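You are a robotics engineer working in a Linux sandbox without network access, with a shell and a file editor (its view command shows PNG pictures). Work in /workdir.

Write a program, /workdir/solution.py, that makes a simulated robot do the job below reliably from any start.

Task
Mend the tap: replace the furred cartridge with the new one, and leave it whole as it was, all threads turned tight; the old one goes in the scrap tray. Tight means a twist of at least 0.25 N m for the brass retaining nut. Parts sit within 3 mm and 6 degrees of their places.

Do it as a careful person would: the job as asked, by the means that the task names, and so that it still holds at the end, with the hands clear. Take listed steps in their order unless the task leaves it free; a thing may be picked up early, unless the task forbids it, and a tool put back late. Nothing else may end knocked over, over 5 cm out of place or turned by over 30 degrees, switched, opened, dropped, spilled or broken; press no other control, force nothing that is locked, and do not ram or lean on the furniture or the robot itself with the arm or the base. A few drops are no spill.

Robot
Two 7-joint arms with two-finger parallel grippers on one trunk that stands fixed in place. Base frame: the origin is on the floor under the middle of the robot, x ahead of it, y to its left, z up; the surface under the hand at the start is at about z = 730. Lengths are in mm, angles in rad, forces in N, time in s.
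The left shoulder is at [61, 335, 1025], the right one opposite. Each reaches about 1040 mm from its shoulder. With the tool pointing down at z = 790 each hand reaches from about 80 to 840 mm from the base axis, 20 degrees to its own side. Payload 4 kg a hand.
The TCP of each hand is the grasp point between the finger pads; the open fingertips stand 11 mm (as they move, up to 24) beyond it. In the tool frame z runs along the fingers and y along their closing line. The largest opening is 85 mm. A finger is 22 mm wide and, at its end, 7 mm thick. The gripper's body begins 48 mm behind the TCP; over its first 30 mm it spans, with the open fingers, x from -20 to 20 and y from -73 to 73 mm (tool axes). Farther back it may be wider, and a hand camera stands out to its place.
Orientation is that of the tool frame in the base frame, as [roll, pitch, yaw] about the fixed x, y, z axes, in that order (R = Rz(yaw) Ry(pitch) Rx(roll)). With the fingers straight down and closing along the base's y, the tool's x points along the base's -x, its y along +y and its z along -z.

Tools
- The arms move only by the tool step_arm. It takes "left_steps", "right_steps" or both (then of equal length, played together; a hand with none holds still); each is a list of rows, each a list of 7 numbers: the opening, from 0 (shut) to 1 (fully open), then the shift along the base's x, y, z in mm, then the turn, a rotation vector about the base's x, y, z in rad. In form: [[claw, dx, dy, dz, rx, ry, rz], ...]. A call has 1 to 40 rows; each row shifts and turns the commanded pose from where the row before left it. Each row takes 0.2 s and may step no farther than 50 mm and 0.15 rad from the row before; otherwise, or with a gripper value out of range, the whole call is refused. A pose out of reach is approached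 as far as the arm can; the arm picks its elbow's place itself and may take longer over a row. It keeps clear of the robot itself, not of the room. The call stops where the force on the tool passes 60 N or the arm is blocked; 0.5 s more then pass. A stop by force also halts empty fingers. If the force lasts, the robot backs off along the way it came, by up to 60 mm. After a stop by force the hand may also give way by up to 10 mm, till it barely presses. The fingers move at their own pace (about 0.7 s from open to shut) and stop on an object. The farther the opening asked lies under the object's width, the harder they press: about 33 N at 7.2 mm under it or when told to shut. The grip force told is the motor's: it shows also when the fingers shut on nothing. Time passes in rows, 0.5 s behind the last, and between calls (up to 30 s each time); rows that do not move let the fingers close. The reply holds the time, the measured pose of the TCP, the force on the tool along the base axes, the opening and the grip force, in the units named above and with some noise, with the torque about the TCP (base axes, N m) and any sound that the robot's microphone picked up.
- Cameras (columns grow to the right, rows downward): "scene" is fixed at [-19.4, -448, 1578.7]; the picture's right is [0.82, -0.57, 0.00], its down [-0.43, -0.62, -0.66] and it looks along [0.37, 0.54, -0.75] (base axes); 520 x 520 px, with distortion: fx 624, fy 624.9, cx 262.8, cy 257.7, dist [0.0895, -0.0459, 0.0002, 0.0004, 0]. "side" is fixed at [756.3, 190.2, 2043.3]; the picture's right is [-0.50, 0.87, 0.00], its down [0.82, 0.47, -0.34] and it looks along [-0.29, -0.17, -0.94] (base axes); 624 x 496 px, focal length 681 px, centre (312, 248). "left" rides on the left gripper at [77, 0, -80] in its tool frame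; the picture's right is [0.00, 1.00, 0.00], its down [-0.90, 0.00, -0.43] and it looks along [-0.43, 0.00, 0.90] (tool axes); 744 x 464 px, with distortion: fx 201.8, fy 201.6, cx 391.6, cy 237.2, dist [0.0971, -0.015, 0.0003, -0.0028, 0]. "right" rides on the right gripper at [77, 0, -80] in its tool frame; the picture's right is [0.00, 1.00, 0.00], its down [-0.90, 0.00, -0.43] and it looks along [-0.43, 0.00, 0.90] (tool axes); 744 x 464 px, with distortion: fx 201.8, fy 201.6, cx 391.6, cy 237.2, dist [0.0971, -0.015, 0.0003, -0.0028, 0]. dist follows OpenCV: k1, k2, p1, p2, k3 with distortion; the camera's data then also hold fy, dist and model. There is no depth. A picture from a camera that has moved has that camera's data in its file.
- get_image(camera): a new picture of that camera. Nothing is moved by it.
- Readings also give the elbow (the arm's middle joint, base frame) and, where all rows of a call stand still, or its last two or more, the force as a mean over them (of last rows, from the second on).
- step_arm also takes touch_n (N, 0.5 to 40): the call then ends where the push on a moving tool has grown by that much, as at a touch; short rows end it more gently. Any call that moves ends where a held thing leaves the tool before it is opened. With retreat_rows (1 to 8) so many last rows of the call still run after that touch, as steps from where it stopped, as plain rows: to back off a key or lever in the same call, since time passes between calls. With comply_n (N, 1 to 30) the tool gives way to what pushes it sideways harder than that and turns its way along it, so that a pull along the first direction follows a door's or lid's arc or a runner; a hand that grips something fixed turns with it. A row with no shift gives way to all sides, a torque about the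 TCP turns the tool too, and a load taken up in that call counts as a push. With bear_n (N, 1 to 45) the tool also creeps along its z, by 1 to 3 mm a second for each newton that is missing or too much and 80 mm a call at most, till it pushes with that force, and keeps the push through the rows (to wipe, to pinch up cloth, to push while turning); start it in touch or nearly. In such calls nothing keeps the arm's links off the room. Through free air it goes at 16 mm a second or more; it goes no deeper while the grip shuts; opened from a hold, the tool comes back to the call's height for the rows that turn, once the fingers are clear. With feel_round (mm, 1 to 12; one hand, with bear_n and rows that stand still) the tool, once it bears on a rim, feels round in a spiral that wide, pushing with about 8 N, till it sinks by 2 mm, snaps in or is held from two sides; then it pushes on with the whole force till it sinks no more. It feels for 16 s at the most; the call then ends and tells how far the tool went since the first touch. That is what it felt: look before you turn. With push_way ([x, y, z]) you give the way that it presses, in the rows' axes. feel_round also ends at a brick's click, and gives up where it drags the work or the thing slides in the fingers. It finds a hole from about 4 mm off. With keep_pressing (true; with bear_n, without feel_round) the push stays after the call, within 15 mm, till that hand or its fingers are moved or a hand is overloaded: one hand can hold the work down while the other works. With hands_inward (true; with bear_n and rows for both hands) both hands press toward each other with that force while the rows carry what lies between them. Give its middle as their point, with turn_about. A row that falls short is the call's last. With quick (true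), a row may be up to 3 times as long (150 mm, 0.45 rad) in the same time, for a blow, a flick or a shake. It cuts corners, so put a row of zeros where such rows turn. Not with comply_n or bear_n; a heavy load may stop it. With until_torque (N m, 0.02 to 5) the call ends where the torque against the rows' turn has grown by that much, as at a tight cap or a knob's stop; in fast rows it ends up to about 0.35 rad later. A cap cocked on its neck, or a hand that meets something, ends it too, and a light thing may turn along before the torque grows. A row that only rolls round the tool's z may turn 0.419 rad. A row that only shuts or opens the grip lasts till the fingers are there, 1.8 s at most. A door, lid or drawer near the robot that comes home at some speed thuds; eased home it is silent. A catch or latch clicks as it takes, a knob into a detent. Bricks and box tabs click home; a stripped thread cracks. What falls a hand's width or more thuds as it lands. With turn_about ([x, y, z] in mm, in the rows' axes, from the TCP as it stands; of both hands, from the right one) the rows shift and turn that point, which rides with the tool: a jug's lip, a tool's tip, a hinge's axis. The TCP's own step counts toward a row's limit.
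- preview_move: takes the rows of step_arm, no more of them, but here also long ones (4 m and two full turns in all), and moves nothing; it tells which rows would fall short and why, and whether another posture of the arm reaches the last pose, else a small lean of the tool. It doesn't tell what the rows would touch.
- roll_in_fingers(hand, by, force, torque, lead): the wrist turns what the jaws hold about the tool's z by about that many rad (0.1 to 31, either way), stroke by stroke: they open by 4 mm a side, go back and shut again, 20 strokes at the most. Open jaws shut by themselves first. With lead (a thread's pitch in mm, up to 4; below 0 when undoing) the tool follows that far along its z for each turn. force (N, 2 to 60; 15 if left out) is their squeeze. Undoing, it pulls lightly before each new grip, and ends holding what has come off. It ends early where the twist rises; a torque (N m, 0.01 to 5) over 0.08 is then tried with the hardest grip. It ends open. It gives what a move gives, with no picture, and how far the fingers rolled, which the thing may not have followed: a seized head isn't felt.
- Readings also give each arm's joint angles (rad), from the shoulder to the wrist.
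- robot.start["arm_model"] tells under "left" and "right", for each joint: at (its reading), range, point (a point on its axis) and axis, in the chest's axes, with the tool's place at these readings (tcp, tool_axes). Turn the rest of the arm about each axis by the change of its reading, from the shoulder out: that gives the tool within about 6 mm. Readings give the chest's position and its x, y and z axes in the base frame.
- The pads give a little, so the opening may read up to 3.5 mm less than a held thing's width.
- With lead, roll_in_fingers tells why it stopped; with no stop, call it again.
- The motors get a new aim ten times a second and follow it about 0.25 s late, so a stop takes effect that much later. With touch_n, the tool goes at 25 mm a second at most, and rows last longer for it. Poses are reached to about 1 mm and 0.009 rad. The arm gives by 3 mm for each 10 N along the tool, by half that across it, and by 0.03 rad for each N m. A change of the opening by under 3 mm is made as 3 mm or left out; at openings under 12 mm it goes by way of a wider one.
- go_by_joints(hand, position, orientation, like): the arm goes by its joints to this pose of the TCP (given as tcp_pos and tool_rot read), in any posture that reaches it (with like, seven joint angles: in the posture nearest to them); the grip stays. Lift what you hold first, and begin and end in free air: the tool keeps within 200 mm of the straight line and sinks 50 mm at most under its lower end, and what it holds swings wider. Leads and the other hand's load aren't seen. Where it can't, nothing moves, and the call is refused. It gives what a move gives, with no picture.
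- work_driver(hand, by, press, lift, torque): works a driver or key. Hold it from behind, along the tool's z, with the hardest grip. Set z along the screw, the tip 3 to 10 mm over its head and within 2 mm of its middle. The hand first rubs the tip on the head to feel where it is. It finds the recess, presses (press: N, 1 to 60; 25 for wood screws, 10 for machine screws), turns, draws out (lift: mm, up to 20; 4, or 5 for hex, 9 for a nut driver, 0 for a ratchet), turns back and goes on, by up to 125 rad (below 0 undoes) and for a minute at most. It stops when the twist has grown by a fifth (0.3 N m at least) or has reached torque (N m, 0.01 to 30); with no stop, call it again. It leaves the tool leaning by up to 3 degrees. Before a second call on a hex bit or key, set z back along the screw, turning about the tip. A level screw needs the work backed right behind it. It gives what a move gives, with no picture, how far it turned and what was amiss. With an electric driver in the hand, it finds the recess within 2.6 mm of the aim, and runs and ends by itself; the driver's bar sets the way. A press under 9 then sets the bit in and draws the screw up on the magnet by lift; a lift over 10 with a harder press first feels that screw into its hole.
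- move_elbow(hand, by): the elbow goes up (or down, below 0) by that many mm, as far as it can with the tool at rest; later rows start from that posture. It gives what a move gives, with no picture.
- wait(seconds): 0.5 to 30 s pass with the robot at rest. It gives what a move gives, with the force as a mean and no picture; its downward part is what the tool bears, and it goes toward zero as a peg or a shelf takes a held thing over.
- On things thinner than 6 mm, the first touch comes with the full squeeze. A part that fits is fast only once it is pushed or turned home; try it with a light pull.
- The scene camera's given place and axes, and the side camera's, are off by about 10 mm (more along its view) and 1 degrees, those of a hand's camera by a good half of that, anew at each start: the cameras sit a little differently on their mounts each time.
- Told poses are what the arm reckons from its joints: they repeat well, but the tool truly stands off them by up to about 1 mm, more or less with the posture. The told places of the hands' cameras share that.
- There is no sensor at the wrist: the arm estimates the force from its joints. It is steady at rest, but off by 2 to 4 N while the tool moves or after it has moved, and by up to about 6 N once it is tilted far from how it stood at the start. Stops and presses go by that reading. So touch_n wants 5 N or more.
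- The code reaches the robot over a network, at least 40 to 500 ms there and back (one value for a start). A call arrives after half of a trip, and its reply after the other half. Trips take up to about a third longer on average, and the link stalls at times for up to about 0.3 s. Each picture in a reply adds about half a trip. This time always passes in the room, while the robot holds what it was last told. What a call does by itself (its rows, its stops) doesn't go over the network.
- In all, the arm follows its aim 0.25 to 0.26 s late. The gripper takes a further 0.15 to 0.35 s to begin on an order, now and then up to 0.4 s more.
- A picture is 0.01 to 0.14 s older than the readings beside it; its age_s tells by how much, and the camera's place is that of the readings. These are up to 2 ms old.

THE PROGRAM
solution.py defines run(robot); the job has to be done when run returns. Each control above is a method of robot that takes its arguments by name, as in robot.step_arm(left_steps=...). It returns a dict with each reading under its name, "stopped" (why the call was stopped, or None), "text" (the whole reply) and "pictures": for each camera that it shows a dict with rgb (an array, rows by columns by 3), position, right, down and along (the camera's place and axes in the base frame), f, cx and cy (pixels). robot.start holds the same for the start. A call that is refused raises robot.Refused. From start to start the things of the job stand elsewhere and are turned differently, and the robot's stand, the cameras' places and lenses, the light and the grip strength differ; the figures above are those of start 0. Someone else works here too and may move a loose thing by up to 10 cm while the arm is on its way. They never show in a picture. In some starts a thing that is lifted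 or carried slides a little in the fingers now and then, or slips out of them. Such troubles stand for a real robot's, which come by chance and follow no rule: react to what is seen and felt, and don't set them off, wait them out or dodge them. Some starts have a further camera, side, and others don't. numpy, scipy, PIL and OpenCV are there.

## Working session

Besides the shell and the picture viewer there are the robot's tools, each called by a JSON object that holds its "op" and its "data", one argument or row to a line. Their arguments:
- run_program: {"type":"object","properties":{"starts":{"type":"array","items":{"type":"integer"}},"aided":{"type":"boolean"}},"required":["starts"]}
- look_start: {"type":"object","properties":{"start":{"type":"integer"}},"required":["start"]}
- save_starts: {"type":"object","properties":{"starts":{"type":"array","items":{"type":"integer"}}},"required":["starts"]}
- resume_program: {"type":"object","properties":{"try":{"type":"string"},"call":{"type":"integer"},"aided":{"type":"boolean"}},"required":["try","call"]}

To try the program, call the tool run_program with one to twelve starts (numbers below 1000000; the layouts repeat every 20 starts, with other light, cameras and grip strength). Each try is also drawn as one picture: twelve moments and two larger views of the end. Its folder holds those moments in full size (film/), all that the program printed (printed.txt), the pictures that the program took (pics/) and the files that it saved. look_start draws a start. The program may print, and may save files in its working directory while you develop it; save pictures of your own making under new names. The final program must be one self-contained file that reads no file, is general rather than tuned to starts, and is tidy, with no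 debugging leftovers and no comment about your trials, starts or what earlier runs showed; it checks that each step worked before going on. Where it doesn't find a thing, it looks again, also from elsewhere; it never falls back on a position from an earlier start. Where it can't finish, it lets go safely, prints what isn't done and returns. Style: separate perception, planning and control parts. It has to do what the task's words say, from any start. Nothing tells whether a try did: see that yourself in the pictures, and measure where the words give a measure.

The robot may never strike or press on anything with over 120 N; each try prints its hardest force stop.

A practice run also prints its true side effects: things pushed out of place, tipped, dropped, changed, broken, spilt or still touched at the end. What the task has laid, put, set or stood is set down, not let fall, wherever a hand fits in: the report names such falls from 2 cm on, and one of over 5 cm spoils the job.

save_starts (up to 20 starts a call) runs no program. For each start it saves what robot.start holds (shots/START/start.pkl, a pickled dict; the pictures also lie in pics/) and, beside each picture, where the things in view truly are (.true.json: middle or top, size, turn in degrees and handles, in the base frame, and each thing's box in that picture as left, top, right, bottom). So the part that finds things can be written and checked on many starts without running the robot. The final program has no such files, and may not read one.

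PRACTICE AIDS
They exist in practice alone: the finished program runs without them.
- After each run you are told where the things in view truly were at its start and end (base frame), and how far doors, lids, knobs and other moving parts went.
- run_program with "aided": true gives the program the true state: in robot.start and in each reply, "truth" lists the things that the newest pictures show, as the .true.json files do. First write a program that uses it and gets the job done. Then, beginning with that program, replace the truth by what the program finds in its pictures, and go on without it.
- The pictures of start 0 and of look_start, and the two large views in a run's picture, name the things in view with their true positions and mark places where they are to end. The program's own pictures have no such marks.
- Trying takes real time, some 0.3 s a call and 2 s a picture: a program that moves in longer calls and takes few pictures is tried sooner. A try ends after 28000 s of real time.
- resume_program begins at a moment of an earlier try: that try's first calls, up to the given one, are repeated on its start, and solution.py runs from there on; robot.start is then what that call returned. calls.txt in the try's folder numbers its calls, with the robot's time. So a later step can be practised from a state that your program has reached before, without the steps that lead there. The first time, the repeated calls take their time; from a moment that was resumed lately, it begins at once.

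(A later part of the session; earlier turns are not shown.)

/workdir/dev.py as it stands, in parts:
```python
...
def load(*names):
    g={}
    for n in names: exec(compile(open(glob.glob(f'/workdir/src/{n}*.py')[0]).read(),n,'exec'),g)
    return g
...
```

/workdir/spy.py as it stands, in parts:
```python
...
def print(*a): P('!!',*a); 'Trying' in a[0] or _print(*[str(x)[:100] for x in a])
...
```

```bash
cd /workdir && ls && wc -l src/* && cat mk.sh && cat src/p7*
```

```text
__pycache__
aided1.py
aided2.py
aided3.py
cfg.py
chk.py
cols.pkl
dev.py
e1.py
ed.py
exp1.py
exp2.py
exp3_body.py
fx.py
hook.py
lg.py
lib0.py
mk.sh
mont.py
mounts.pkl
mounts2.pkl
mv.sh
o1.txt
o2.txt
o3.txt
pics
res.py
runs
shapes0.py
shots
solution.py
spy.py
src
src_021
src_023
src_025
src_031
src_old
st.py
start0
t1.py
t10.py
t11.py
t12.py
t13.py
t14.py
t15.py
t16.py
t17.py
t18.py
t19.py
t2.py
t20.py
t21.py
t22.py
t23.py
t24.py
t25.py
t26.py
t27.py
t28.py
t29.py
t3.py
t30.py
t31.py
t32.py
t33.py
t34.py
t35.py
t36.py
t37.py
t38.py
t39.py
t4.py
t40.py
t41.py
t5.py
t6.py
t7.py
t8.py
t9.py
view
   91 src/p0_head.py
   92 src/p1_camera.py
  196 src/p2_shapes.py
   94 src/p3_fit.py
   71 src/p4_parts.py
  253 src/p5_scene.py
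  239 src/p6_plan.py
  126 src/p7_arm.py
  455 src/p8_job.py
 1617 total
#!/bin/bash
cd /workdir
{ for f in src/p*.py; do cat $f; echo; echo; done; for f in "$@"; do cat $f; done; } | python -c "import sys;print(sys.stdin.read().rstrip())" > solution.py
python -c "import solution"
# ======================================================================================================================
# Control: one arm
# ======================================================================================================================

class Setback(Exception):
    """A step did not go as planned."""


class Arm:
    """One arm: its reach, its readings and its elementary moves."""

    UPPER, FORE, WRIST = 421.0, 314.0, 310.0

    def __init__(self, robot, hand):
        self.robot, self.hand = robot, hand
        self.side = 1 if hand == "left" else -1
        self.shoulder = np.array([60, 335 * self.side, 1025.0])
        self.home = Pose([480, 335 * self.side, 1080], attitude(0))
        self.claw = OPEN
        self.read(robot.start)
        self.aim = self.pose

    def read(self, reply):
        self.pose = Pose(reply[self.hand + "_tcp_pos"],
                         Rotation.from_euler("xyz", reply[self.hand + "_tool_rot"]).as_matrix())
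        self.opening = reply[self.hand + "_opening"]
        self.support = reply[self.hand + "_ft_force"][2]
        self.twist = reply[self.hand + "_wrist_torque"][2]
        self.stopped, self.heard = reply.get("stopped"), str(reply.get("heard"))

    def body(self):
        return hand_body(self.opening).at(self.pose)

    def bearing(self, pos):
        return heading(pos - self.shoulder)

    def wound(self, pose):
        """How far the hand is turned from pointing its camera away from the shoulder."""
        return wrap(yaw_and_swing(pose.rot)[0] - self.bearing(pose.pos))

    def reaches(self, pose):
        """Whether the pose leaves elbow and wrist well inside their ranges."""
        way = pose.pos - self.WRIST * pose.rot[:, 2] - self.shoulder
        span = np.linalg.norm(way)
        if not 290 < span < 705:
            return False
        droop = np.arccos((span ** 2 + self.FORE ** 2 - self.UPPER ** 2) / (2 * span * self.FORE))
        forearm = turn(level(heading(way) + np.pi / 2) * droop) @ way / span
        return forearm @ pose.rot[:, 2] > np.cos(1.9) and abs(self.wound(pose)) < 2.3

    def sweep(self, start, end, pace=45.0, rate=0.14):
        """Poses in steps of at most `pace` mm and `rate` rad from start to end, without winding the wrist up."""
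        (yaw, swing), (yaw2, swing2) = [(self.bearing(pose.pos) + self.wound(pose), yaw_and_swing(pose.rot)[1])
                                        for pose in (start, end)]
        angle = abs(yaw2 - yaw) + np.linalg.norm(swing2 - swing)
        count = int(max(np.linalg.norm(end.pos - start.pos) / pace, angle / rate)) + 1
        return [Pose(start.pos + share * (end.pos - start.pos),
                     attitude(yaw + share * (yaw2 - yaw), swing + share * (swing2 - swing)))
                for share in np.arange(1, count + 1) / count]

    def path(self, poses, *steps):
        return [pose for start, end in zip([self.aim, *poses], poses) for pose in self.sweep(start, end, *steps)]

    def rows(self, poses):
        return {self.hand + "_steps": [
            [self.claw / OPEN, *map(float, new.pos - old.pos), *map(float, turn_between(old.rot, new.rot))]
            for old, new in zip([self.aim, *poses], poses)]}

    def can_pass(self, poses):
        """Asks the robot whether the arm can go through these poses."""
        return "fall short" not in self.robot.preview_move(**self.rows(self.path(poses, 400, 0.5)))["text"]

    def step(self, poses, **limits):
        """Play these poses as rows. Tells whether they were played to the end."""
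        for begin in range(0, len(poses), 40):
            batch = poses[begin:begin + 40]
            self.read(self.robot.step_arm(**self.rows(batch), **limits))
            miss = self.pose.pos - batch[-1].pos
            arrived = not self.stopped and np.linalg.norm(miss) < 2
            self.aim = Pose(batch[-1].pos + 0.4 * miss, self.pose.rot) if arrived else self.pose
            if self.stopped:
                return False
        return True

    def move(self, *poses, pace=45.0, **limits):
        return self.step(self.path(poses, pace), **limits)

    def travel(self, *poses, **limits):
        """Move through free air."""
        if not self.move(*poses, **limits) or np.linalg.norm(self.pose.pos - poses[-1].pos) > 8:
            raise Setback(f"the {self.hand} hand did not arrive ({self.stopped})")

    def rise(self, height, **limits):
        return self.move(self.aim.raised(height), **limits)

    def feel(self, pose, force=7):
        """Go slowly toward a pose. Tells whether something was touched on the way."""
        return not self.move(pose, pace=3.5, touch_n=force)

    def centre(self, pose):
        """Come within a fraction of a millimetre of standing over that pose."""
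        for _ in range(2):
            if np.linalg.norm((self.pose.pos - pose.pos)[:2]) > 0.5:
                self.move(Pose([*pose.pos[:2], self.aim.pos[2]], pose.rot))

    def roll(self, angle, pitch=0.0, **limits):
        """Turn about the tool's z, anticlockwise as seen from above, following a thread of that pitch."""
        count, rise = int(abs(angle) / 0.4) + 1, pitch * angle / (2 * np.pi)
        return self.step([Pose(self.aim.pos + UP * rise * share, self.aim.rot @ turn(-UP * angle * share))
                          for share in np.arange(1, count + 1) / count], **limits)

    def grip(self, opening):
        self.claw = min(opening, OPEN)
        self.step([self.aim])

    def holds(self, width):
        return self.claw == 0 and -5 < self.opening - width < 3

    def go_home(self):
        """By the joints, into the posture that has the elbow up and the wrist unwound."""
        self.read(self.robot.go_by_joints(hand=self.hand, position=self.home.pos.tolist(),
                                          orientation=[np.pi, 0.0, 0.0], like=[0.0, 0.4, 0.0, 1.5, 0.0, 1.25, 0.0]))
        self.aim = self.pose

    def is_home(self):
        return np.linalg.norm(self.pose.pos - self.home.pos) < 10
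```

```bash
cd /workdir && cat src/p8*
```

```text
# ======================================================================================================================
# Control: the job
# ======================================================================================================================

class Lost(Exception):
    """The job cannot go on."""


class Job:
    """Takes the tap apart and puts it together again, checking each step."""

    PITCH, STROKE = 1.5, 4.2        # the nut's thread in mm, and the turn of one stroke in rad
    TIGHT = 0.35                    # the twist in N m that the nut has to have borne
    ASIDES = ((0, 0), (0, 0), (-1.5, 0), (1.5, 0), (0, -1.5), (0, 1.5), (-3, 0), (3, 0))    # aims for a part that snags

    def __init__(self, robot):
        self.robot, self.scene = robot, Scene()
        self.arms = [Arm(robot, "right"), Arm(robot, "left")]
        self.cameras = {}
        self.carrier = self.load = None     # the arm that carries a part, and that part in its tool frame
        self.steadier = None                # the arm that holds the tap down
        self.missing = {}                   # the things that have to be found anew, and where they last were

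    # Getting about

    def planner(self, part=None):
        return Planner(self.scene, self.arms, part)

    def travel(self, arm, goal, planner=None):
        planner = planner or self.planner()
        arm.travel(*planner.route(arm, goal, self.load if arm is self.carrier else None))

    def send_home(self, arm):
        if not arm.is_home():
            self.travel(arm, arm.home)
            arm.go_home()

    def other(self, arm):
        return self.arms[arm is self.arms[0]]

    # Looking

    def picture(self, arm):
        return self.robot.get_image(camera=arm.hand)["pictures"][arm.hand]

    def look(self, arm):
        return self.cameras[arm].view(self.picture(arm), [arm.body(), self.other(arm).body()])

    def look_at(self, point, lean=0.0):
        """A view by the nearer hand from that point, or from as near to it as the hand can get."""
        arm = min(self.arms, key=lambda arm: np.linalg.norm(point - arm.shoulder))
        self.send_home(self.other(arm))
        arm.claw, planner = OPEN, self.planner()
        self.travel(arm, planner.vantage(arm, Pose(point, attitude(0, [0, -lean, 0]))), planner)
        return self.look(arm)

    def calibrate(self, arm):
        """Take pictures of the table till they tell how the hand's camera sits. Gives them as views."""
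        pictures, hands = [], []
        for pose in (arm.home, Pose([520, 190 * arm.side, 1090], attitude(0, [0, -0.45, 0])),
                     arm.home.raised(-100), Pose(arm.home.pos, attitude(-0.8 * arm.side))):
            arm.travel(pose)
            pictures.append(self.picture(arm))
            hands.append(arm.body())
            if len(pictures) > 1:
                self.cameras[arm] = HandCamera(pictures, hands[0].pose, self.scene.table)
                if self.cameras[arm].trusted:
                    break
        arm.travel(arm.home)
        return [self.cameras[arm].view(picture, [hand]) for picture, hand in zip(pictures, hands)]

    def survey(self):
        """Map the table and find what stands on it."""
        for arm in self.arms:
            arm.go_home()
        views = [view for arm in self.arms for view in self.calibrate(arm)]
        self.scene.map_table(views)
        for thing in (TAP, TRAY, BOARD, NEW):
            if not self.scene.spot(thing, views) and thing is not BOARD:
                self.find(thing, np.array([480.0, 0.0, 0.0]))
            if thing is TAP:
                self.scene.map_background()

    def find(self, thing, near):
        """Look for a thing from above that place, then from elsewhere, till close views confirm it."""
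        if thing is not TAP:
            self.scene.forget(thing)
        places = [near[:2], (480, 60), (480, -300), (480, 300), (330, -60), (600, -200), (600, 200), near[:2] - (60, 0)]
        for place in places:
            view = self.look_at(np.array([*place, self.scene.table + 250]), 0.3)
            for body in self.scene.suspects(thing, view):
                above = np.array([*body.middle()[:2], body.skin()[:, 2].max() + 90])
                views = [self.look_at(above + [0, aside, 0]) for aside in (-35, 35)]
                if self.scene.examine(thing, views, body.middle()):
                    return
        raise Lost(f"the {thing.name} is not to be found")

    def sight(self, thing, view):
        """Check that a thing is about where it was, and note where exactly."""
        thing = TAP if thing in self.scene.mounted else thing
        if not self.scene.follow(thing, view):
            self.missing[thing] = self.scene.bodies[thing].middle()
            raise Setback(f"the {thing.name} is not where it was")

    def sight_load(self, part, view):
        """Check that the part is still in the fingers, and note how."""
        arm = self.carrier
        match = self.scene.held(part, self.load.moved(arm.pose), view, arm.pose)
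        if match.merit < SURE or arm.opening < 3:
            raise Setback(f"the {part.name} is not in the fingers as it was")
        self.load = match.body.moved(arm.pose.inverse())

    # Taking

    def choose(self, part, goal, arms):
        """The best move that the robot can make, with the other arm out of its way."""
        fast = self.scene.is_fast(part)
        leans = LEANS if not fast else [0] if part is NUT else [PULLING_LEAN]
        planner = self.planner(part)
        for move in first(30, planner.plans(arms, goal, leans)):
            if not self.steadier:
                self.send_home(self.other(move.arm))
            if move.arm.can_pass(planner.stations(move)[:3 if self.steadier else None]):
                return move, planner
        self.missing[part] = self.scene.bodies[part].middle()
        raise Setback(f"there is no way to move the {part.name}")

    def approach(self, part, goal):
        """Bring a hand over the part, and make sure of the part's place from there. Gives the move to be made."""
        move, planner = self.choose(part, goal, self.arms)
        arm = move.arm
        if self.scene.is_fast(part) and part is not NUT:
            self.send_home(arm)
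            self.steady(self.other(arm))
        for _ in range(3):
            arm.claw = move.opening
            self.travel(arm, move.pick.raised(HOVER), planner)
            self.sight(part, self.look(arm))
            move, planner = self.choose(part, goal, [arm])
            off = arm.pose.inverse() @ move.pick.raised(HOVER)
            if np.linalg.norm(off.pos) < 20 and np.trace(off.rot) > 2.9:
                return move, planner
        self.missing[part] = self.scene.bodies[part].middle()
        raise Setback(f"the {part.name} does not stay put")

    def take(self, part, move):
        """Grip the part, free it if it is fast, and lift it clear."""
        arm, body, fast = move.arm, self.scene.bodies[part], self.scene.is_fast(part)
        self.missing[part] = body.middle()
        arm.claw = move.opening
        arm.travel(move.pick.raised(HOVER - 5))
        arm.travel(move.pick.raised(8), pace=5, touch_n=10)
        arm.travel(move.pick, pace=4, touch_n=10)
        arm.centre(move.pick)
        arm.grip(0)
        if not arm.holds(move.width):
            raise Setback(f"the fingers shut to {arm.opening} mm on the {part.name}")
        match = self.scene.refine(part, body, [self.look(arm)], 6, 0.1)
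        if match.merit < LIKELY or np.linalg.norm(match.body.middle() - body.middle()) > 8:
            raise Setback(f"the {part.name} is not between the fingers as it should be")
        load = match.body.moved(arm.pose.inverse())
        if fast and part is NUT:
            self.unscrew(move)
        elif fast:
            self.pull(part, move)
        self.scene.forget(part)
        arm.travel(arm.aim.raised(self.scene.way_out(load.moved(arm.pose))), pace=5, touch_n=14)
        self.carrier, self.load = arm, load
        self.release_tap()

    def steady(self, arm):
        """Hold the tap's slab down with the shut fingertips, from the arm's own side."""
        arm.claw, rot = 0, attitude(0, [-0.55 * arm.side, 0, 0])

        def post(height):
            tip = self.scene.bodies[TAP].pose.outward(np.array([-46, 48 * arm.side, 26 + height]))
            return Pose(tip - rot[:, 2] * fingertip(0), rot)

        self.travel(arm, post(160))
        self.sight(TAP, self.look(arm))
        self.steadier = arm
        arm.travel(post(160), post(40), post(12))
        if not arm.feel(post(-12), 6):
            raise Setback("the slab was not felt")
        for _ in range(6):
            if arm.support < 14:
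                arm.rise(-1.5)

    def release_tap(self):
        """Draw back the hand that holds the tap down."""
        arm, self.steadier = self.steadier, None
        if arm:
            clear = arm.aim.raised(15).backed(200)
            if not arm.move(arm.aim.raised(15), clear):
                arm.travel(clear)
            self.send_home(arm)

    def pull(self, part, move):
        arm = move.arm
        start = arm.pose.pos[2]
        while arm.holds(move.width) and arm.support > -48 and not arm.stopped:
            arm.rise(2)
            if "pop" in arm.heard or arm.pose.pos[2] - start > 15:
                return
        raise Setback(f"the {part.name} does not come off")

    def regrip(self, move, wound):
        """Let go of the nut, turn the hand till it is wound so far, and grip again."""
        arm = move.arm
        arm.grip(move.opening)
        arm.roll(wound - arm.wound(arm.aim))
        arm.centre(Pose(self.scene.seat(NUT).pos, arm.aim.rot))
        arm.grip(0)

    def unscrew(self, move):
        """Undo the nut stroke by stroke till it follows a light pull."""
        arm = move.arm
        for _ in range(9):
            self.regrip(move, -self.STROKE / 2)
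            arm.roll(self.STROKE, self.PITCH)
            height, support = arm.pose.pos[2], arm.support
            arm.rise(4)
            if arm.pose.pos[2] - height > 2.5 and support - arm.support < 5:
                return
            arm.rise(-4)
        raise Setback("the nut does not come off")

    def drag(self, part, move):
        """Press on the part with the shut fingertips and draw it along. It has to be found anew after that."""
        arm, shift = move.arm, move.put.middle() - self.scene.bodies[part].middle()
        self.missing[part] = move.put.middle()
        arm.travel(move.pick.raised(HOVER - 5))
        if arm.feel(move.pick.raised(-20), 6):
            arm.move(arm.aim.shifted(shift * [1, 1, 0]), pace=5, bear_n=10)
        arm.rise(HOVER, pace=20)

    def hand_over(self, part, move):
        """Pass the part to the other hand, and turn that hand down."""
        giver, taker, pick = move.arm, move.sequel.arm, move.sequel.pick
        giver.travel(giver.aim.raised(MEETING[2] - giver.aim.pos[2]), move.place(self.load.pose))
        self.sight_load(part, self.look(giver))
        giver.travel(move.place(self.load.pose))
        taker.claw = move.sequel.opening
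        taker.travel(pick.backed(90))
        if taker.move(pick, pace=5, touch_n=10):
            taker.grip(0)
        leaver = giver if taker.holds(move.sequel.width) else taker
        leaver.grip(leaver.opening + 20)
        if leaver is giver:
            self.carrier, self.load = taker, self.load.moved(taker.pose.inverse() @ giver.pose)
        leaver.travel(leaver.aim.backed(90), pace=15)
        self.send_home(leaver)
        if leaver is taker:
            raise Setback(f"the other hand did not get hold of the {part.name}")
        taker.travel(Pose(taker.aim.pos, move.sequel.place(self.load.pose).rot))
        match = fit(self.load.moved(taker.pose), [self.look(taker)], [], shifts(3, np.eye(3)))
        self.load = match.body.moved(taker.pose.inverse())

    # Putting down

    def set_down(self, part, move, planner, base):
        """Lower the part till it rests on the table or, if that is the base, in the tray."""
        arm = move.arm
        for _ in range(4):
            self.travel(arm, move.place(self.load.pose).raised(32), planner)
            view = self.look(arm)
            self.sight_load(part, view)
            if base is TRAY:
                before = self.scene.bodies[TRAY].pose.pos
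                self.sight(TRAY, view)
                shift = self.scene.bodies[TRAY].pose.pos - before
                move, planner = replace(move, put=move.put.moved(Pose(shift))), self.planner(part)
                if np.linalg.norm(shift) > 12:
                    continue
            place = move.place(self.load.pose)
            arm.travel(place.raised(26))
            if arm.feel(place.raised(-8)) and abs(arm.pose.pos[2] - place.pos[2]) < 5 and arm.holds(move.width):
                self.open_hand(move)
                self.scene.note(part, move.put.pose)
                return
        raise Setback(f"the {part.name} does not come to rest where it should")

    def open_hand(self, move):
        move.arm.grip(move.opening)
        self.carrier = self.load = None
        move.arm.travel(move.arm.aim.raised(HOVER), pace=20)

    def insert(self, part, move, planner):
        """Line the part up with the tap as both show in one picture, and lower it till it rests."""
        arm = move.arm
        entry = self.scene.way_out(move.put)
        for aside in self.ASIDES:
            before = move.put.pose.pos
            self.travel(arm, move.place(self.load.pose).shifted([-35, 0, entry + 5]), planner)
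            view = self.look(arm)
            self.sight_load(part, view)
            self.sight(TAP, view)
            seat, planner = self.scene.seat(part), self.planner(part)
            move = replace(move, put=move.put.at(seat if part.symmetry else Pose(seat.pos, move.put.pose.rot)))
            if np.linalg.norm(seat.pos - before) > 10:
                continue
            place = move.place(self.load.pose).shifted([*aside, 0])
            arm.travel(place.raised(entry).shifted([-35, 0, 0]), place.raised(entry))
            for height in np.linspace(entry - 10, -5, int(entry / 14) + 2):
                arm.centre(place)
                if all(arm.feel(place.raised(height)) for _ in range(2)):
                    break
            if abs(arm.pose.pos[2] - place.pos[2] - part.proud) < 2.5 and arm.holds(move.width):
                return
            arm.travel(place.raised(entry), pace=5, touch_n=14)
        raise Setback(f"the {part.name} does not go onto the tap")

    def screw(self, move):
        """Run the nut down its thread, then twist it tight."""
        arm = move.arm
        for stroke in range(10):
            self.regrip(move, self.STROKE / 2)
            arm.rise(-1)
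            if arm.roll(-self.STROKE, self.PITCH, until_torque=0.45):
                arm.rise(1)
            elif self.tighten(move):
                if stroke < 2:
                    raise Setback("the nut sits cocked on its thread")
                return
        raise Setback("the nut does not get tight")

    def tighten(self, move):
        """Twist the nut in small steps. Tells whether it bore the twist, judged by what letting go relieves."""
        arm = move.arm
        self.regrip(move, 0)
        slack = arm.twist
        for _ in range(15):
            if arm.twist - slack < self.TIGHT + 0.07:
                arm.roll(-0.025)
        taut = arm.twist
        arm.grip(move.opening)
        return taut - arm.twist > self.TIGHT

    def press(self, arm, part):
        """Press a part home with the fingertips, which are set to clear the spindle."""
        arm.grip(28 if part is DOME else 10)
        top = self.scene.seat(part).pos + UP * (part.height() + fingertip(arm.claw))
        arm.travel(Pose(top + UP * 10, arm.aim.rot))
        if not arm.feel(arm.aim.raised(-16), 6):
            raise Setback(f"the {part.name} was not felt")
        for _ in range(12):
            if "snap" not in arm.heard and arm.support < 46:
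                arm.rise(-3)
        clear = Pose(top + UP * 35, arm.aim.rot)
        if not arm.move(clear, pace=12):
            arm.travel(clear)

    def mount(self, part, move, planner):
        """Put the part in its place on the tap, make it fast and look that it sits there."""
        arm = move.arm
        self.insert(part, move, planner)
        self.carrier = self.load = None
        self.missing[part] = self.scene.seat(part).pos
        self.scene.note(part, self.scene.seat(part))
        if part is NUT:
            self.screw(move)
        self.open_hand(move)
        if part in (DOME, LEVER):
            self.press(arm, part)
        self.scene.mounted.append(part)
        if part is NUT:
            self.send_home(arm)
        self.travel(arm, Pose(self.scene.bodies[TAP].pose.pos + UP * 205, attitude(0)))
        view = self.look(arm)
        self.sight(TAP, view)
        if not self.scene.is_seated(part, view):
            raise Setback(f"the {part.name} does not sit in its place")

    # The job as a whole

    def let_go(self, part):
        """Set down what is still carried, open the hands and take them home."""
        arm = self.carrier
        if arm:
            arm.grip(0)
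            if arm.opening > 3:
                planner = self.planner(part)
                arm.move(*planner.way_down(arm, self.load))
                arm.feel(arm.aim.raised(self.scene.table - arm.aim.pos[2]))
            self.missing[part] = arm.pose.pos
        self.carrier = self.load = None
        for arm in self.arms:
            if arm is not self.steadier and not arm.is_home():
                arm.grip(max(arm.claw, arm.opening + 15))
                arm.rise(HOVER, pace=20)
        self.release_tap()
        for arm in self.arms:
            self.send_home(arm)

    def advance(self, part, goal):
        """Make one move with the part. Tells whether that was the last."""
        for thing in sorted(self.missing, key=lambda thing: thing.seat):
            self.find(thing, self.missing[thing])
            del self.missing[thing]
        move, planner = self.approach(part, goal)
        if not move.width:
            self.drag(part, move)
            return False
        self.take(part, move)
        if move.sequel:
            self.hand_over(part, move)
            move = replace(move.sequel, final=move.final)
        if move.final and goal is TAP:
            self.mount(part, move, planner)
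        else:
            self.set_down(part, move, planner, goal if move.final else None)
            self.sight(part, self.look(move.arm))
        del self.missing[part]
        return move.final and (goal is not TRAY or self.scene.is_scrapped(part))

    def bring(self, part, goal):
        """Get a part to its goal (TAP, TRAY, or None for the table), however often it has to be taken anew."""
        for _ in range(12):
            try:
                if self.advance(part, goal):
                    return
            except (Setback, self.robot.Refused) as setback:
                print(f"Trying again: {setback}")
                with contextlib.suppress(Setback, self.robot.Refused):
                    self.let_go(part)
        raise Lost(f"the {part.name} could not be brought to its place")

    def check_tray(self):
        """Look that the furred cartridge is still in the tray, and bring it back if not."""
        view = self.look_at(self.scene.bodies[TRAY].pose.pos + [-30, 0, 170])
        for thing in (TRAY, OLD):
            if not self.scene.follow(thing, view):
                self.find(thing, self.scene.bodies[thing].middle())
        if not self.scene.is_scrapped(OLD):
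            self.bring(OLD, TRAY)


def run(robot):
    job = Job(robot)
    steps = [("survey the table", job.survey),
             *[(f"take off the {part.name}", job.bring, part, None) for part in COVERS],
             (f"scrap the {OLD.name}", job.bring, OLD, TRAY),
             *[(f"fit the {part.name}", job.bring, part, TAP) for part in (NEW, *reversed(COVERS))],
             ("check the tray", job.check_tray)]
    try:
        while steps:
            _, action, *arguments = steps[0]
            action(*arguments)
            steps.pop(0)
        print("The tap is mended.")
    except (Lost, Setback, robot.Refused) as trouble:
        print(f"Stopped: {trouble}. Not done: {', '.join(step[0] for step in steps)}.")
    with contextlib.suppress(Setback, robot.Refused):
        for arm in job.arms:
            job.send_home(arm)
```

```bash
cd /workdir && cat src/p6*; cat src/p0*; cat spy.py
```

```text
# ======================================================================================================================
# Planning
# ======================================================================================================================

HOVER = 55.0
YAWS = sorted(np.arange(-5, 7) * np.pi / 6, key=abs)
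LEANS = (0, 0.3, -0.3, 0.66, -0.66, 0.87)      # above 0 the camera is on the upper side
PULLING_LEAN = 0.66                             # leaves room for the hand that holds the tap down
MEETING = np.array([450.0, 0.0, 1030.0])        # where a part changes hands


@dataclass
class Move:
    """An arm picks a part of some width at a pose of its tool, and leaves it as `put`.

    With no width, the shut fingertips drag the part. With a sequel, the other hand takes it over in mid air.
    """
    arm: "Arm"
    width: float
    pick: Pose
    put: Body = None
    final: bool = False
    sequel: "Move" = None

    @property
    def opening(self):
        return min(self.width + 20, OPEN) if self.width else 0

    def place(self, hold):
        """The tool's pose at the end, if the part has the pose `hold` in its frame."""
        return self.put.pose @ hold.inverse()


def wanting(heights, points):
    """How far these points would have to rise to be above a map of heights."""
    return np.max(heights[cells(points)] - points[:, 2])


def tilted_to(axis, new_axis):
    normal = np.cross(axis, new_axis)
    return turn(normal * np.arctan2(np.linalg.norm(normal), axis @ new_axis) / max(np.linalg.norm(normal), 1e-9))


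class Planner:
    """Plans moves and routes among all things but the part to be moved; with no part, as if the tap were whole."""

    def __init__(self, scene, arms, part=None):
        self.scene, self.arms, self.part = scene, arms, part
        covers = [] if part or TAP not in scene.bodies else [cover.shape.at(scene.seat(cover)) for cover in COVERS]
        relief = scene.relief(scene.others(part) + covers)
        free = scene.bare * (relief < scene.table + 1)
        self.room = cv2.distanceTransform(free.astype(np.uint8), cv2.DIST_L2, 5) * CELL
        relief[scene.tall > 0] = scene.table + 280
        self.close, self.wide = cv2.dilate(relief, disc(3)), cv2.dilate(relief, disc(18))

    def route(self, arm, goal, load=None):
        """Up, across and down to the goal: high with an empty hand, as low as is safe with a load."""
        points = np.r_[hand_body(arm.opening).skin(), load.skin()] if load else hand_body(arm.claw).skin()
        safe = np.maximum(self.wide + 20, self.scene.table + (30 if load else 175))
        path = [arm.aim] + arm.sweep(arm.aim, goal, 25)
        lowest = min(arm.aim.pos[2], goal.pos[2]) if load else 0
        heights = [max(pose.pos[2] + wanting(safe, pose.outward(points)), lowest or pose.pos[2]) for pose in path]
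        path = [pose.raised(max(heights[max(i - 1, 0):i + 2]) - pose.pos[2]) for i, pose in enumerate(path)]
        return [path[0], *path, path[-1], goal]

    def way_down(self, arm, load):
        """A route to just above a free spot where the load can be set down as it is held, the fingers downward."""
        pose = arm.pose if arm.pose.rot[2, 2] < -0.55 else Pose(arm.pose.pos, attitude(0))
        body = load.moved(pose)
        for move in self.parkings(Move(arm, arm.opening, pose), body, resting_axis(body)):
            return self.route(arm, move.place(load.pose).raised(40), load)
        return self.route(arm, Pose(self.spots(body.middle(), 50)[0] + UP * 130, attitude(0)), load)

    def allows(self, move, pose):
        """Whether the open hand can come down to this pose."""
        return (move.arm.reaches(pose) and move.arm.reaches(self.overhead(pose))
                and wanting(self.close, pose.outward(hand_body(move.opening).skin())) < 0)

    def grasp(self, body, rot, aside):
        """The width gripped and the tool's pose, with the fingertips clear of the faces the part is to rest on."""
        axis = body.pose.rot[:, 2]
        lying = abs(axis[2]) < 0.8
        height, width = self.part.grips[-1 if lying else 0]
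        if abs(rot[:, 1] @ axis) > 0.7:
            width = self.part.height()
        tip = body.pose.outward(UP * height) + rot @ [aside, 0, 9]
        for up in [axis] * bool(lying) + [UP]:
            tip = tip + up * max(0, np.min(body.skin() @ up) + 1.5 - tip @ up + 11 * abs(rot[:, 0] @ up))
        return width, Pose(tip - rot[:, 2] * fingertip(width), rot)

    def picks(self, arms, body, leans=LEANS):
        """The ways to take the part, the plainest first."""
        axis = body.pose.rot[:, 2]
        if self.part.symmetry:
            closings = [way * side for way in body.pose.rot.T[1:] if abs(way[2]) < 0.4 for side in (-1, 1)]
        elif abs(axis[2]) < 0.99:
            closings = [level(heading(axis) + side * np.pi / 2) for side in (-1, 1)]
        else:
            closings = [tilted_to(UP * np.sign(axis[2]), axis) @ level(yaw - np.pi / 2) for yaw in YAWS]
        choices, asides = [], (0,) if self.part in RINGS else (0, 8, -8)
        for arm, closing, lean, aside in itertools.product(arms, closings, leans, asides):
            flat = level(heading(closing))
            yaw = wrap(heading(closing) + np.pi / 2)
            rot = tilted_to(flat, closing) @ turn(flat * lean) @ attitude(yaw)
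            cost = abs(aside) + abs(lean) + 0.1 * abs(yaw) + np.linalg.norm(body.pose.pos - arm.shoulder) / 2000
            choices.append((cost, Move(arm, *self.grasp(body, rot, aside))))
        return (move for _, move in sorted(choices, key=lambda choice: choice[0]) if self.allows(move, move.pick))

    def spots(self, near, room):
        """Places on the table with that much room round them, first those beside the tap and close to `near`."""
        tap = self.scene.bodies[TAP].pose
        away = [np.linalg.norm((MAP - pos)[..., :2], axis=-1) for pos in (tap.pos, near)]
        toward_edge = np.maximum(-40 - tap.inward(MAP)[..., 0], 0)
        handy = (self.room > room) / (away[0] + 0.6 * away[1] + toward_edge)
        return [spot + UP * self.scene.table for spot in first(50, peaks(handy, 30, 0))]

    def puts(self, move, body, axis, spots):
        """The move with each possible way of ending it at one of the spots, the part's axis tilted as given."""
        hold = move.pick.inverse() @ body.pose
        rot = tilted_to(body.pose.rot[:, 2], axis) @ move.pick.rot
        if -rot[2, 2] < np.cos(0.95):
            return
        own_yaw = heading(rot @ hold.rot[:, 0]) if self.part is LEVER else yaw_and_swing(rot)[0]
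        for yaw, spot in itertools.product(YAWS, spots):
            turned = turn(UP * (yaw - own_yaw)) @ rot
            ended = replace(move, put=body.at(Pose(rot=turned) @ hold).stood(spot))
            if self.allows(ended, ended.place(hold)):
                yield ended

    def parkings(self, move, body, axis):
        """Endings of the move on the bare table: first those with plenty of room, then tighter ones."""
        handy = (spot for spot in self.spots(body.middle(), 60)
                 if self.allows(move, Pose(spot + UP * 30, attitude(0))))
        for room, spots in ((40, list(handy)), (20, self.spots(body.middle(), 40))):
            for ended in self.puts(move, body, axis, spots):
                if self.room[cells(ended.put.skin())].min() >= room:
                    yield ended

    def finishing(self, move, body, goal):
        """Endings of the move at the goal: TAP, TRAY or, for None, upright on the table."""
        axis = body.pose.rot[:, 2]
        if goal is TRAY:
            floor = self.scene.bodies[TRAY].pose.outward(UP * 4)
            yield from self.puts(move, body, resting_axis(body), [floor])
        elif goal is None and axis[2] > 0.8:
            yield from self.parkings(move, body, UP)
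        elif goal is TAP and move.pick.rot[:, 2] @ axis < -0.995:
            hold, seat = move.pick.inverse() @ body.pose, self.scene.seat(self.part)
            as_held = attitude(0) @ hold.rot
            rot = seat.rot if self.part.symmetry else tilted_to(as_held[:, 2], UP) @ as_held
            ended = replace(move, put=body.at(Pose(seat.pos, rot)))
            if self.allows(ended, ended.place(hold)):
                yield ended

    def righting(self, move, body):
        """Endings of the move that stand the part upright on the table."""
        if abs(body.pose.rot[2, 2]) <= 0.8:
            yield from self.parkings(move, body, UP)
        if body.pose.rot[2, 2] < (0.8 if self.part is LEVER else -0.8):
            yield from self.handovers(move, body)

    def handovers(self, move, body):
        """Endings of the move that show the part's top to the other hand, which takes it and sets it down."""
        taker, hold = self.arms[move.arm is self.arms[0]], move.pick.inverse() @ body.pose
        (height, width), along, crosswise = self.part.grips[0], 0, heading(hold.rot[1])
        if self.part is LEVER:
            (along, height, width), crosswise = LEVER_HANDLE, 0
        for half_turn, spin in itertools.product((0, np.pi), YAWS):
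            shown = body.at(Pose(MEETING, turn([-taker.side * np.pi / 2, 0, 0]) @ turn(UP * spin)))
            grip = Pose([along, 0, height - 9 + fingertip(width)], attitude(crosswise + half_turn))
            giving, taking = replace(move, put=shown), Move(taker, width, shown.pose @ grip)
            if all(arm.reaches(pose) and abs(arm.wound(pose)) < 1.7
                   for arm, pose in ((move.arm, giving.place(hold)), (taker, taking.pick))):
                yield from (replace(giving, sequel=ended) for ended in first(1, self.parkings(taking, shown, UP)))

    def advances(self, arms, body, goal, leans=LEANS):
        """Moves that get the part to its goal, else stand it upright."""
        moves = list(self.picks(arms, body, leans))
        for move in moves:
            yield from (replace(ended, final=True) for ended in first(2, self.finishing(move, body, goal)))
        for move in moves:
            yield from (replace(ended, final=goal is None) for ended in first(2, self.righting(move, body)))

    def drags(self, arms, body):
        """Moves that drag the part clear of what hems it in, the shortest first."""
        ground, inland, heights = self.scene.ground(self.part), self.scene.inland(25), body.skin()[:, 2]
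        tip = np.r_[body.pose.outward(UP * self.part.height() / 2)[:2], heights.max() - 4]
        flat = body.at(Pose(rot=tilted_to(body.pose.rot[:, 2], resting_axis(body)) @ body.pose.rot))
        for length, angle in itertools.product((30, 50, 75), YAWS):
            ways = np.outer([0, 0.5, 1], length * level(angle))
            halfway, put = (flat.stood(np.r_[spot[:2], min(ground[cells(spot)], heights.min() + 3)])
                            for spot in body.middle() + ways[1:])
            if (wanting(ground, halfway.skin()) > 2 or wanting(self.close, put.skin()) > 2
                    or not inland[cells(put.skin())].all()):
                continue
            for lean, yaw, arm in itertools.product(LEANS, YAWS, arms):
                rot = turn(level(yaw - np.pi / 2) * lean) @ attitude(yaw)
                move = Move(arm, 0, Pose(tip - rot[:, 2] * fingertip(0), rot), put)
                if all(self.allows(move, move.pick.shifted(way)) for way in ways):
                    yield move
                    break

    def plans(self, arms, goal, leans):
        """Moves for `arms`, the best first. If none advances the part, it is shifted to where one does."""
        body = self.scene.bodies[self.part]

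        def useful(moves):
            return first(2, (move for move in moves if any(self.advances(self.arms, move.put, goal))))

        yield from self.advances(arms, body, goal, leans)
        for move in first(6, self.picks(arms, body, leans)):
            yield from useful(self.parkings(move, body, resting_axis(body)))
        if not self.scene.is_on_tap(body):
            yield from useful(self.drags(arms, body))
            yield from self.drags(arms, body)

    def stations(self, move):
        """The main poses that the tool goes through in a move."""
        place = move.place(move.pick.inverse() @ self.scene.bodies[self.part].pose)
        return [self.overhead(move.pick), move.pick, move.pick.raised(HOVER), place.raised(HOVER), place,
                self.overhead(place)]

    def overhead(self, pose):
        return pose.raised(self.scene.table + 215 - pose.pos[2])

    def vantage(self, arm, pose):
        """The pose itself if the hand can be there; else the first such pose above it or toward home."""
        for share in np.linspace(0, 1, 30):
            trial = pose.shifted(share * (arm.home.pos - pose.pos) * [1, 1, 0])
            trial = trial.raised(max(0, wanting(self.wide + 25, trial.outward(hand_body(OPEN).skin()))))
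            if arm.reaches(trial) and arm.reaches(self.overhead(trial)):
                return trial
        return arm.home


def resting_axis(body):
    """The body's axis once it has settled on a level surface."""
    axis = body.pose.rot[:, 2]
    return UP * np.sign(axis[2]) if abs(axis[2]) > 0.8 else level(heading(axis))
"""Mends a mixer tap: takes it apart, scraps the furred cartridge, fits the new one and puts it together again.

Perception fits models of the things to the pictures of the hand cameras. Planning chooses grips, places and routes
on a height map of the table. Control makes the moves, checks each by sight and feel, and takes a part anew if it was
moved or has slipped. Lengths are in mm, angles in rad, forces in N.
"""
import contextlib
import copy
import functools
import itertools
from dataclasses import dataclass, replace

import cv2
import numpy as np
from scipy.spatial.transform import Rotation

# ======================================================================================================================
# Geometry
# ======================================================================================================================

UP = np.array([0.0, 0.0, 1.0])
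OPEN = 85.0
FLIP = np.diag([1.0, -1.0, -1.0])
NO_POINTS = np.zeros((0, 3))


def first(count, items):
    return itertools.islice(items, count)


def turn(vector):
    """Rotation matrix (or matrices) of a rotation vector (or vectors)."""
    return Rotation.from_rotvec(np.asarray(vector, float)).as_matrix()


def turn_between(old, new):
    return Rotation.from_matrix(new @ old.T).as_rotvec()


def wrap(angle):
    return (angle + np.pi) % (2 * np.pi) - np.pi


def heading(vector):
    return np.arctan2(vector[1], vector[0])


def level(angle):
    """The level unit vector with that heading."""
    return np.array([np.cos(angle), np.sin(angle), 0.0])


class Pose:
    """A frame: its origin and, as columns, its axes."""

    def __init__(self, pos=(0, 0, 0), rot=np.eye(3)):
        self.pos, self.rot = np.array(pos, float), rot

    def __matmul__(self, inner):
        return Pose(self.outward(inner.pos), self.rot @ inner.rot)

    def inverse(self):
        return Pose(-self.pos @ self.rot, self.rot.T)

    def outward(self, points):
        return points @ self.rot.T + self.pos

    def inward(self, points):
        return (points - self.pos) @ self.rot

    def shifted(self, shift):
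        return Pose(self.pos + shift, self.rot)

    def raised(self, height):
        return self.shifted(UP * height)

    def backed(self, way):
        """Drawn back along its own z."""
        return self.shifted(-way * self.rot[:, 2])


def attitude(yaw, swing=np.zeros(3)):
    """Tool axes: fingers down, camera toward `yaw`, and all that swung about a level axis."""
    return turn(swing) @ turn(UP * yaw) @ FLIP


def yaw_and_swing(rot):
    """The inverse of `attitude`."""
    swing = np.cross(-UP, rot[:, 2])
    swing *= np.arccos(np.clip(-rot[2, 2], -1, 1)) / max(np.linalg.norm(swing), 1e-9)
    return heading(turn(-swing) @ rot[:, 0]), swing
import pickle,time,traceback,sys
LOG=[]; T={}; OUT=[]
TN={LEVER:'chrome tap lever',DOME:'chrome dome cover',LIMITER:'red limiter ring',NUT:'brass retaining nut',PRESSURE_RING:'black pressure ring',OLD:'furred cartridge',NEW:'new cartridge',TAP:'mixer tap body',TRAY:'scrap tray',BOARD:'spares board'}
def P(*a): OUT.append(' '.join(str(x) for x in a))
def where():
    f=sys._getframe(2); n=[]
    while f:
        if f.f_code.co_qualname.startswith('Job.') and '<' not in f.f_code.co_qualname: n.append(f.f_code.co_name)
        f=f.f_back
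    return '/'.join(n[::-1][1:] or n)
class Spy:
    def __init__(s,robot): s.r=robot; s.start=robot.start; s.Refused=robot.Refused; s.last=robot.start; s.n=0; s.note(robot.start,'start')
    def note(s,r,tag):
        for t in r.get('truth') or []:
            if 'centre' in t: T[t['name']]=t
        LOG.append((tag,{k:v for k,v in r.items() if k!='text'}))
    def __getattr__(s,n):
        def f(**kw):
            s.n+=1; tag=where()
            r=dict(HOOK(s,n,kw,tag) or getattr(s.r,n)(**kw))
            if n=='get_image': r['reading']={k:v for k,v in s.last.items() if k!='pictures'}; s.note(r,'pic '+tag); P('  #%d pic%d'%(s.n,sum(t.startswith('pic') for t,_ in LOG)-1),tag)
            elif n=='preview_move':
                if 'fall short' in r['text']: P('  #%d preview'%s.n,r['text'][:200])
            else:
                s.last=r; s.note(r,tag); h=kw.get('hand') or ('left' if 'left_steps' in kw else 'right')
                P('  #%d t%.0f'%(s.n,r['time_s']),tag,h[0],r[h+'_tcp_pos'],'F',r[h+'_ft_force'],'Tz',r[h+'_wrist_torque'][2],'op',r[h+'_opening'],(r['stopped'] or '')[28:70],r.get('heard') or '','REACH' if 'out of reach' in r['text'] else '')
            return r
        return f
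def HOOK(s,n,kw,tag): pass
def terr(thing,body):
    t=T.get(TN[thing]); p=thing.shape.points
    return '' if not t else 'err %s tilt %.0f/%s'%(np.round(body.pose.outward((p.min(0)+p.max(0))/2)-t['centre'],1),np.degrees(body.tilt()),t['tilt'])
def wrapm(cls,name,after):
    old=getattr(cls,name)
    def new(self,*a,**k):
        t=time.process_time(); r=old(self,*a,**k); after(self,r,time.process_time()-t,*a); return r
    setattr(cls,name,new)
LAST=[None]
_fit=fit
def fit(*a,**k): m=_fit(*a,**k); LAST.append(m); del LAST[:-9]; return m
ms=lambda m:'m%.2f(e%.2f w%.2f c%.2f s%.2f)'%(m.merit,m.edges,m.worst,m.colours,m.share)
wrapm(Scene,'follow',lambda s,r,t,th,v:P('* follow',th.name,r,ms(LAST[-2] if th is TAP else LAST[-1]),terr(th,s.bodies[th]),'%.0fs'%t))
wrapm(Scene,'search',lambda s,r,t,th,*a:P('* search',th.name,[ms(m)+' '+str(np.round(m.body.middle())) for m in r[:1]],terr(th,r[0].body) if r else '','%.0fs'%t))
wrapm(Scene,'examine',lambda s,r,t,th,*a:P('* examine',th.name,r,LAST[-1] and ms(LAST[-1]),terr(th,s.bodies[th]) if r else ''))
wrapm(Scene,'held',lambda s,r,t,th,b,v,h:P('* held',th.name,ms(LAST[-8]),'->',ms(r),'moved',np.round(r.body.middle()-b.middle(),1),'%.1fdeg'%np.degrees(np.linalg.norm(turn_between(b.pose.rot,r.body.pose.rot))),terr(th,r.body)))
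wrapm(Scene,'is_seated',lambda s,r,t,th,v:P('* seated',th.name,r,ms(LAST[-1]),np.round(LAST[-1].body.pose.pos-s.seat(th).pos,1),T.get(TN[th],{}).get('foot_top_z')))
wrapm(Job,'choose',lambda s,r,t,th,*a:P('* plan',th.name,r[0].arm.hand,np.round(r[0].pick.pos),np.round(np.r_[yaw_and_swing(r[0].pick.rot)][:3],2),'->',np.round(r[0].put.pose.pos),'%.0f'%np.degrees(r[0].put.tilt()),r[0].final,'drag'*(not r[0].width),'handover'*bool(r[0].sequel),'%.1fs'%t))
wrapm(Scene,'refine',lambda s,r,t,th,b,*a:sys._getframe(2).f_code.co_name=='take' and P('* gripped',th.name,'True',ms(r),terr(th,r.body),'moved',np.round(r.body.middle()-b.middle(),1)))
_print=print
def print(*a): P('!!',*a); 'Trying' in a[0] or _print(*[str(x)[:100] for x in a])
_run=run
def run(robot):
    try: _run(Spy(robot))
    except Exception: P(traceback.format_exc()); _print(traceback.format_exc()[-300:])
    P('cpu',time.process_time())
    pickle.dump(LOG,open('log.pkl','wb')); open('out.txt','w').write('\n'.join(OUT))
```

```bash
cd /workdir && ls runs/038_start142; python - <<'E'
import pickle,numpy as np
L=pickle.load(open('runs/038_start142/log.pkl','rb'))
print(len(L))
prev=None
for i,(tag,r) in enumerate(L):
    if isinstance(r,dict) and 'right_joint angles' in r:
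        j=np.array(r['right_joint angles'])
        if prev is None or np.abs(j-prev).max()>0.5 :
            print(i,str(tag)[:60],np.round(j,2),np.round(r['right_tcp_pos']),r.get('stopped'))
        prev=j
E
```

```text
calls.txt
film
film.png
log.pkl
out.txt
pics
printed.txt
solution.py
278
0 start [-0.47  0.51 -1.04  1.54  0.45  1.34  2.53] [ 484. -248. 1017.] None
1 survey [-0.02  0.26 -0.    1.44 -0.    1.44  0.02] [ 480. -335. 1080.] None
5 calibrate [ 0.3   0.12 -0.12  1.69  0.23  0.93 -0.52] [ 519. -190. 1091.] None
7 calibrate [-0.02  0.26  0.    1.45 -0.    1.43  0.02] [ 480. -335. 1080.] None
21 advance/approach/travel [ 0.97  0.38  0.28  1.98  0.87  0.43 -1.47] [522. -71. 949.] None
38 advance/set_down/travel [ 1.12  0.98  1.05  2.34  0.75 -0.67 -1.41] [ 534. -208.  790.] None
45 advance/approach/send_home/travel [-0.35  0.29 -0.46  1.44  0.13  1.44 -0.11] [ 480. -335. 1080.] None
56 advance/approach/travel [ 1.14  0.5   0.52  2.04  0.9   0.24 -1.58] [524. -68. 906.] None
69 advance/set_down/travel [ 0.76  0.92  0.87  2.11  0.86 -0.57 -1.3 ] [ 626. -264.  791.] None
76 advance/approach/travel [ 1.09  0.88  1.22  1.37  2.32 -1.44 -3.05] [531. -70. 931.] None
84 advance/set_down/travel [ 1.21  0.87  1.12  2.08  2.1  -0.92 -2.62] [ 396. -149.  788.] None
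91 advance/approach/travel [ 1.1   0.94  1.25  1.4   2.26 -1.42 -3.  ] [532. -70. 906.] None
99 advance/take/unscrew/regrip [ 1.12  1.47  1.91  1.48  1.64 -1.92 -3.06] [531. -70. 851.] None
103 advance/take/unscrew [ 0.89  0.8   0.69  1.47  2.58 -1.07  0.68] [532. -70. 852.] None
107 advance/take/unscrew/regrip [ 0.78  0.76  0.49  1.46  2.74 -1.02  1.36] [531. -71. 853.] None
109 advance/take/unscrew [ 0.56  0.72  0.1   1.45  3.06 -0.97  3.06] [532. -70. 853.] None
113 advance/take/unscrew/regrip [ 1.15  1.16  1.47  1.48  1.98 -1.51  1.85] [531. -70. 852.] None
117 advance/take/unscrew [ 0.57  0.72  0.11  1.45  3.06 -0.96  3.06] [532. -70. 853.] None
121 advance/take/unscrew/regrip [ 1.15  1.16  1.48  1.5   1.97 -1.51  1.86] [530. -70. 853.] None
125 advance/take/unscrew [ 0.56  0.71  0.1   1.46  3.06 -0.95  3.07] [532. -70. 854.] None
129 advance/take/unscrew/regrip [ 1.16  1.15  1.46  1.5   1.99 -1.48  1.86] [531. -70. 854.] None
133 advance/take/unscrew [ 0.56  0.71  0.09  1.47  3.06 -0.94  3.07] [532. -70. 854.] None
137 advance/take/unscrew/regrip [ 1.16  1.15  1.47  1.49  1.99 -1.49  1.86] [530. -70. 854.] None
141 advance/take/unscrew [ 0.56  0.72  0.1   1.46  3.05 -0.96  3.07] [532. -70. 854.] None
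145 advance/take/unscrew/regrip [ 1.14  1.16  1.47  1.48  1.98 -1.52  1.85] [531. -69. 854.] None
148 advance/take/unscrew [ 0.56  0.72  0.09  1.44  3.07 -0.98  3.06] [532. -70. 855.] None
152 advance/take/unscrew/regrip [ 1.15  1.16  1.47  1.48  1.99 -1.51  1.86] [530. -70. 855.] None
155 advance/take/unscrew [ 0.57  0.71  0.11  1.46  3.06 -0.96  3.07] [532. -70. 856.] None
159 advance/take/unscrew/regrip [ 1.16  1.17  1.49  1.47  1.98 -1.52  1.84] [531. -69. 856.] None
163 advance/take/unscrew [ 0.59  0.72  0.13  1.45  3.06 -0.98  3.06] [531. -70. 857.] None
185 advance/take/unscrew/regrip [ 1.15  1.15  1.46  1.48  2.   -1.51  1.84] [531. -70. 856.] None
189 advance/take/unscrew [ 0.56  0.71  0.1   1.46  3.06 -0.97  3.07] [531. -70. 856.] None
192 advance/set_down/travel [ 0.3   0.54  0.12  2.19  2.99 -0.42  3.08] [ 395. -255.  788.] None
199 advance/approach/travel [ 0.61  0.65  0.2   1.36  3.   -1.14  2.74] [531. -70. 918.] None
222 advance/set_down/travel [ 0.18  0.63  0.44  1.81  2.78 -0.79  3.07] [ 506. -382.  830.] None
```

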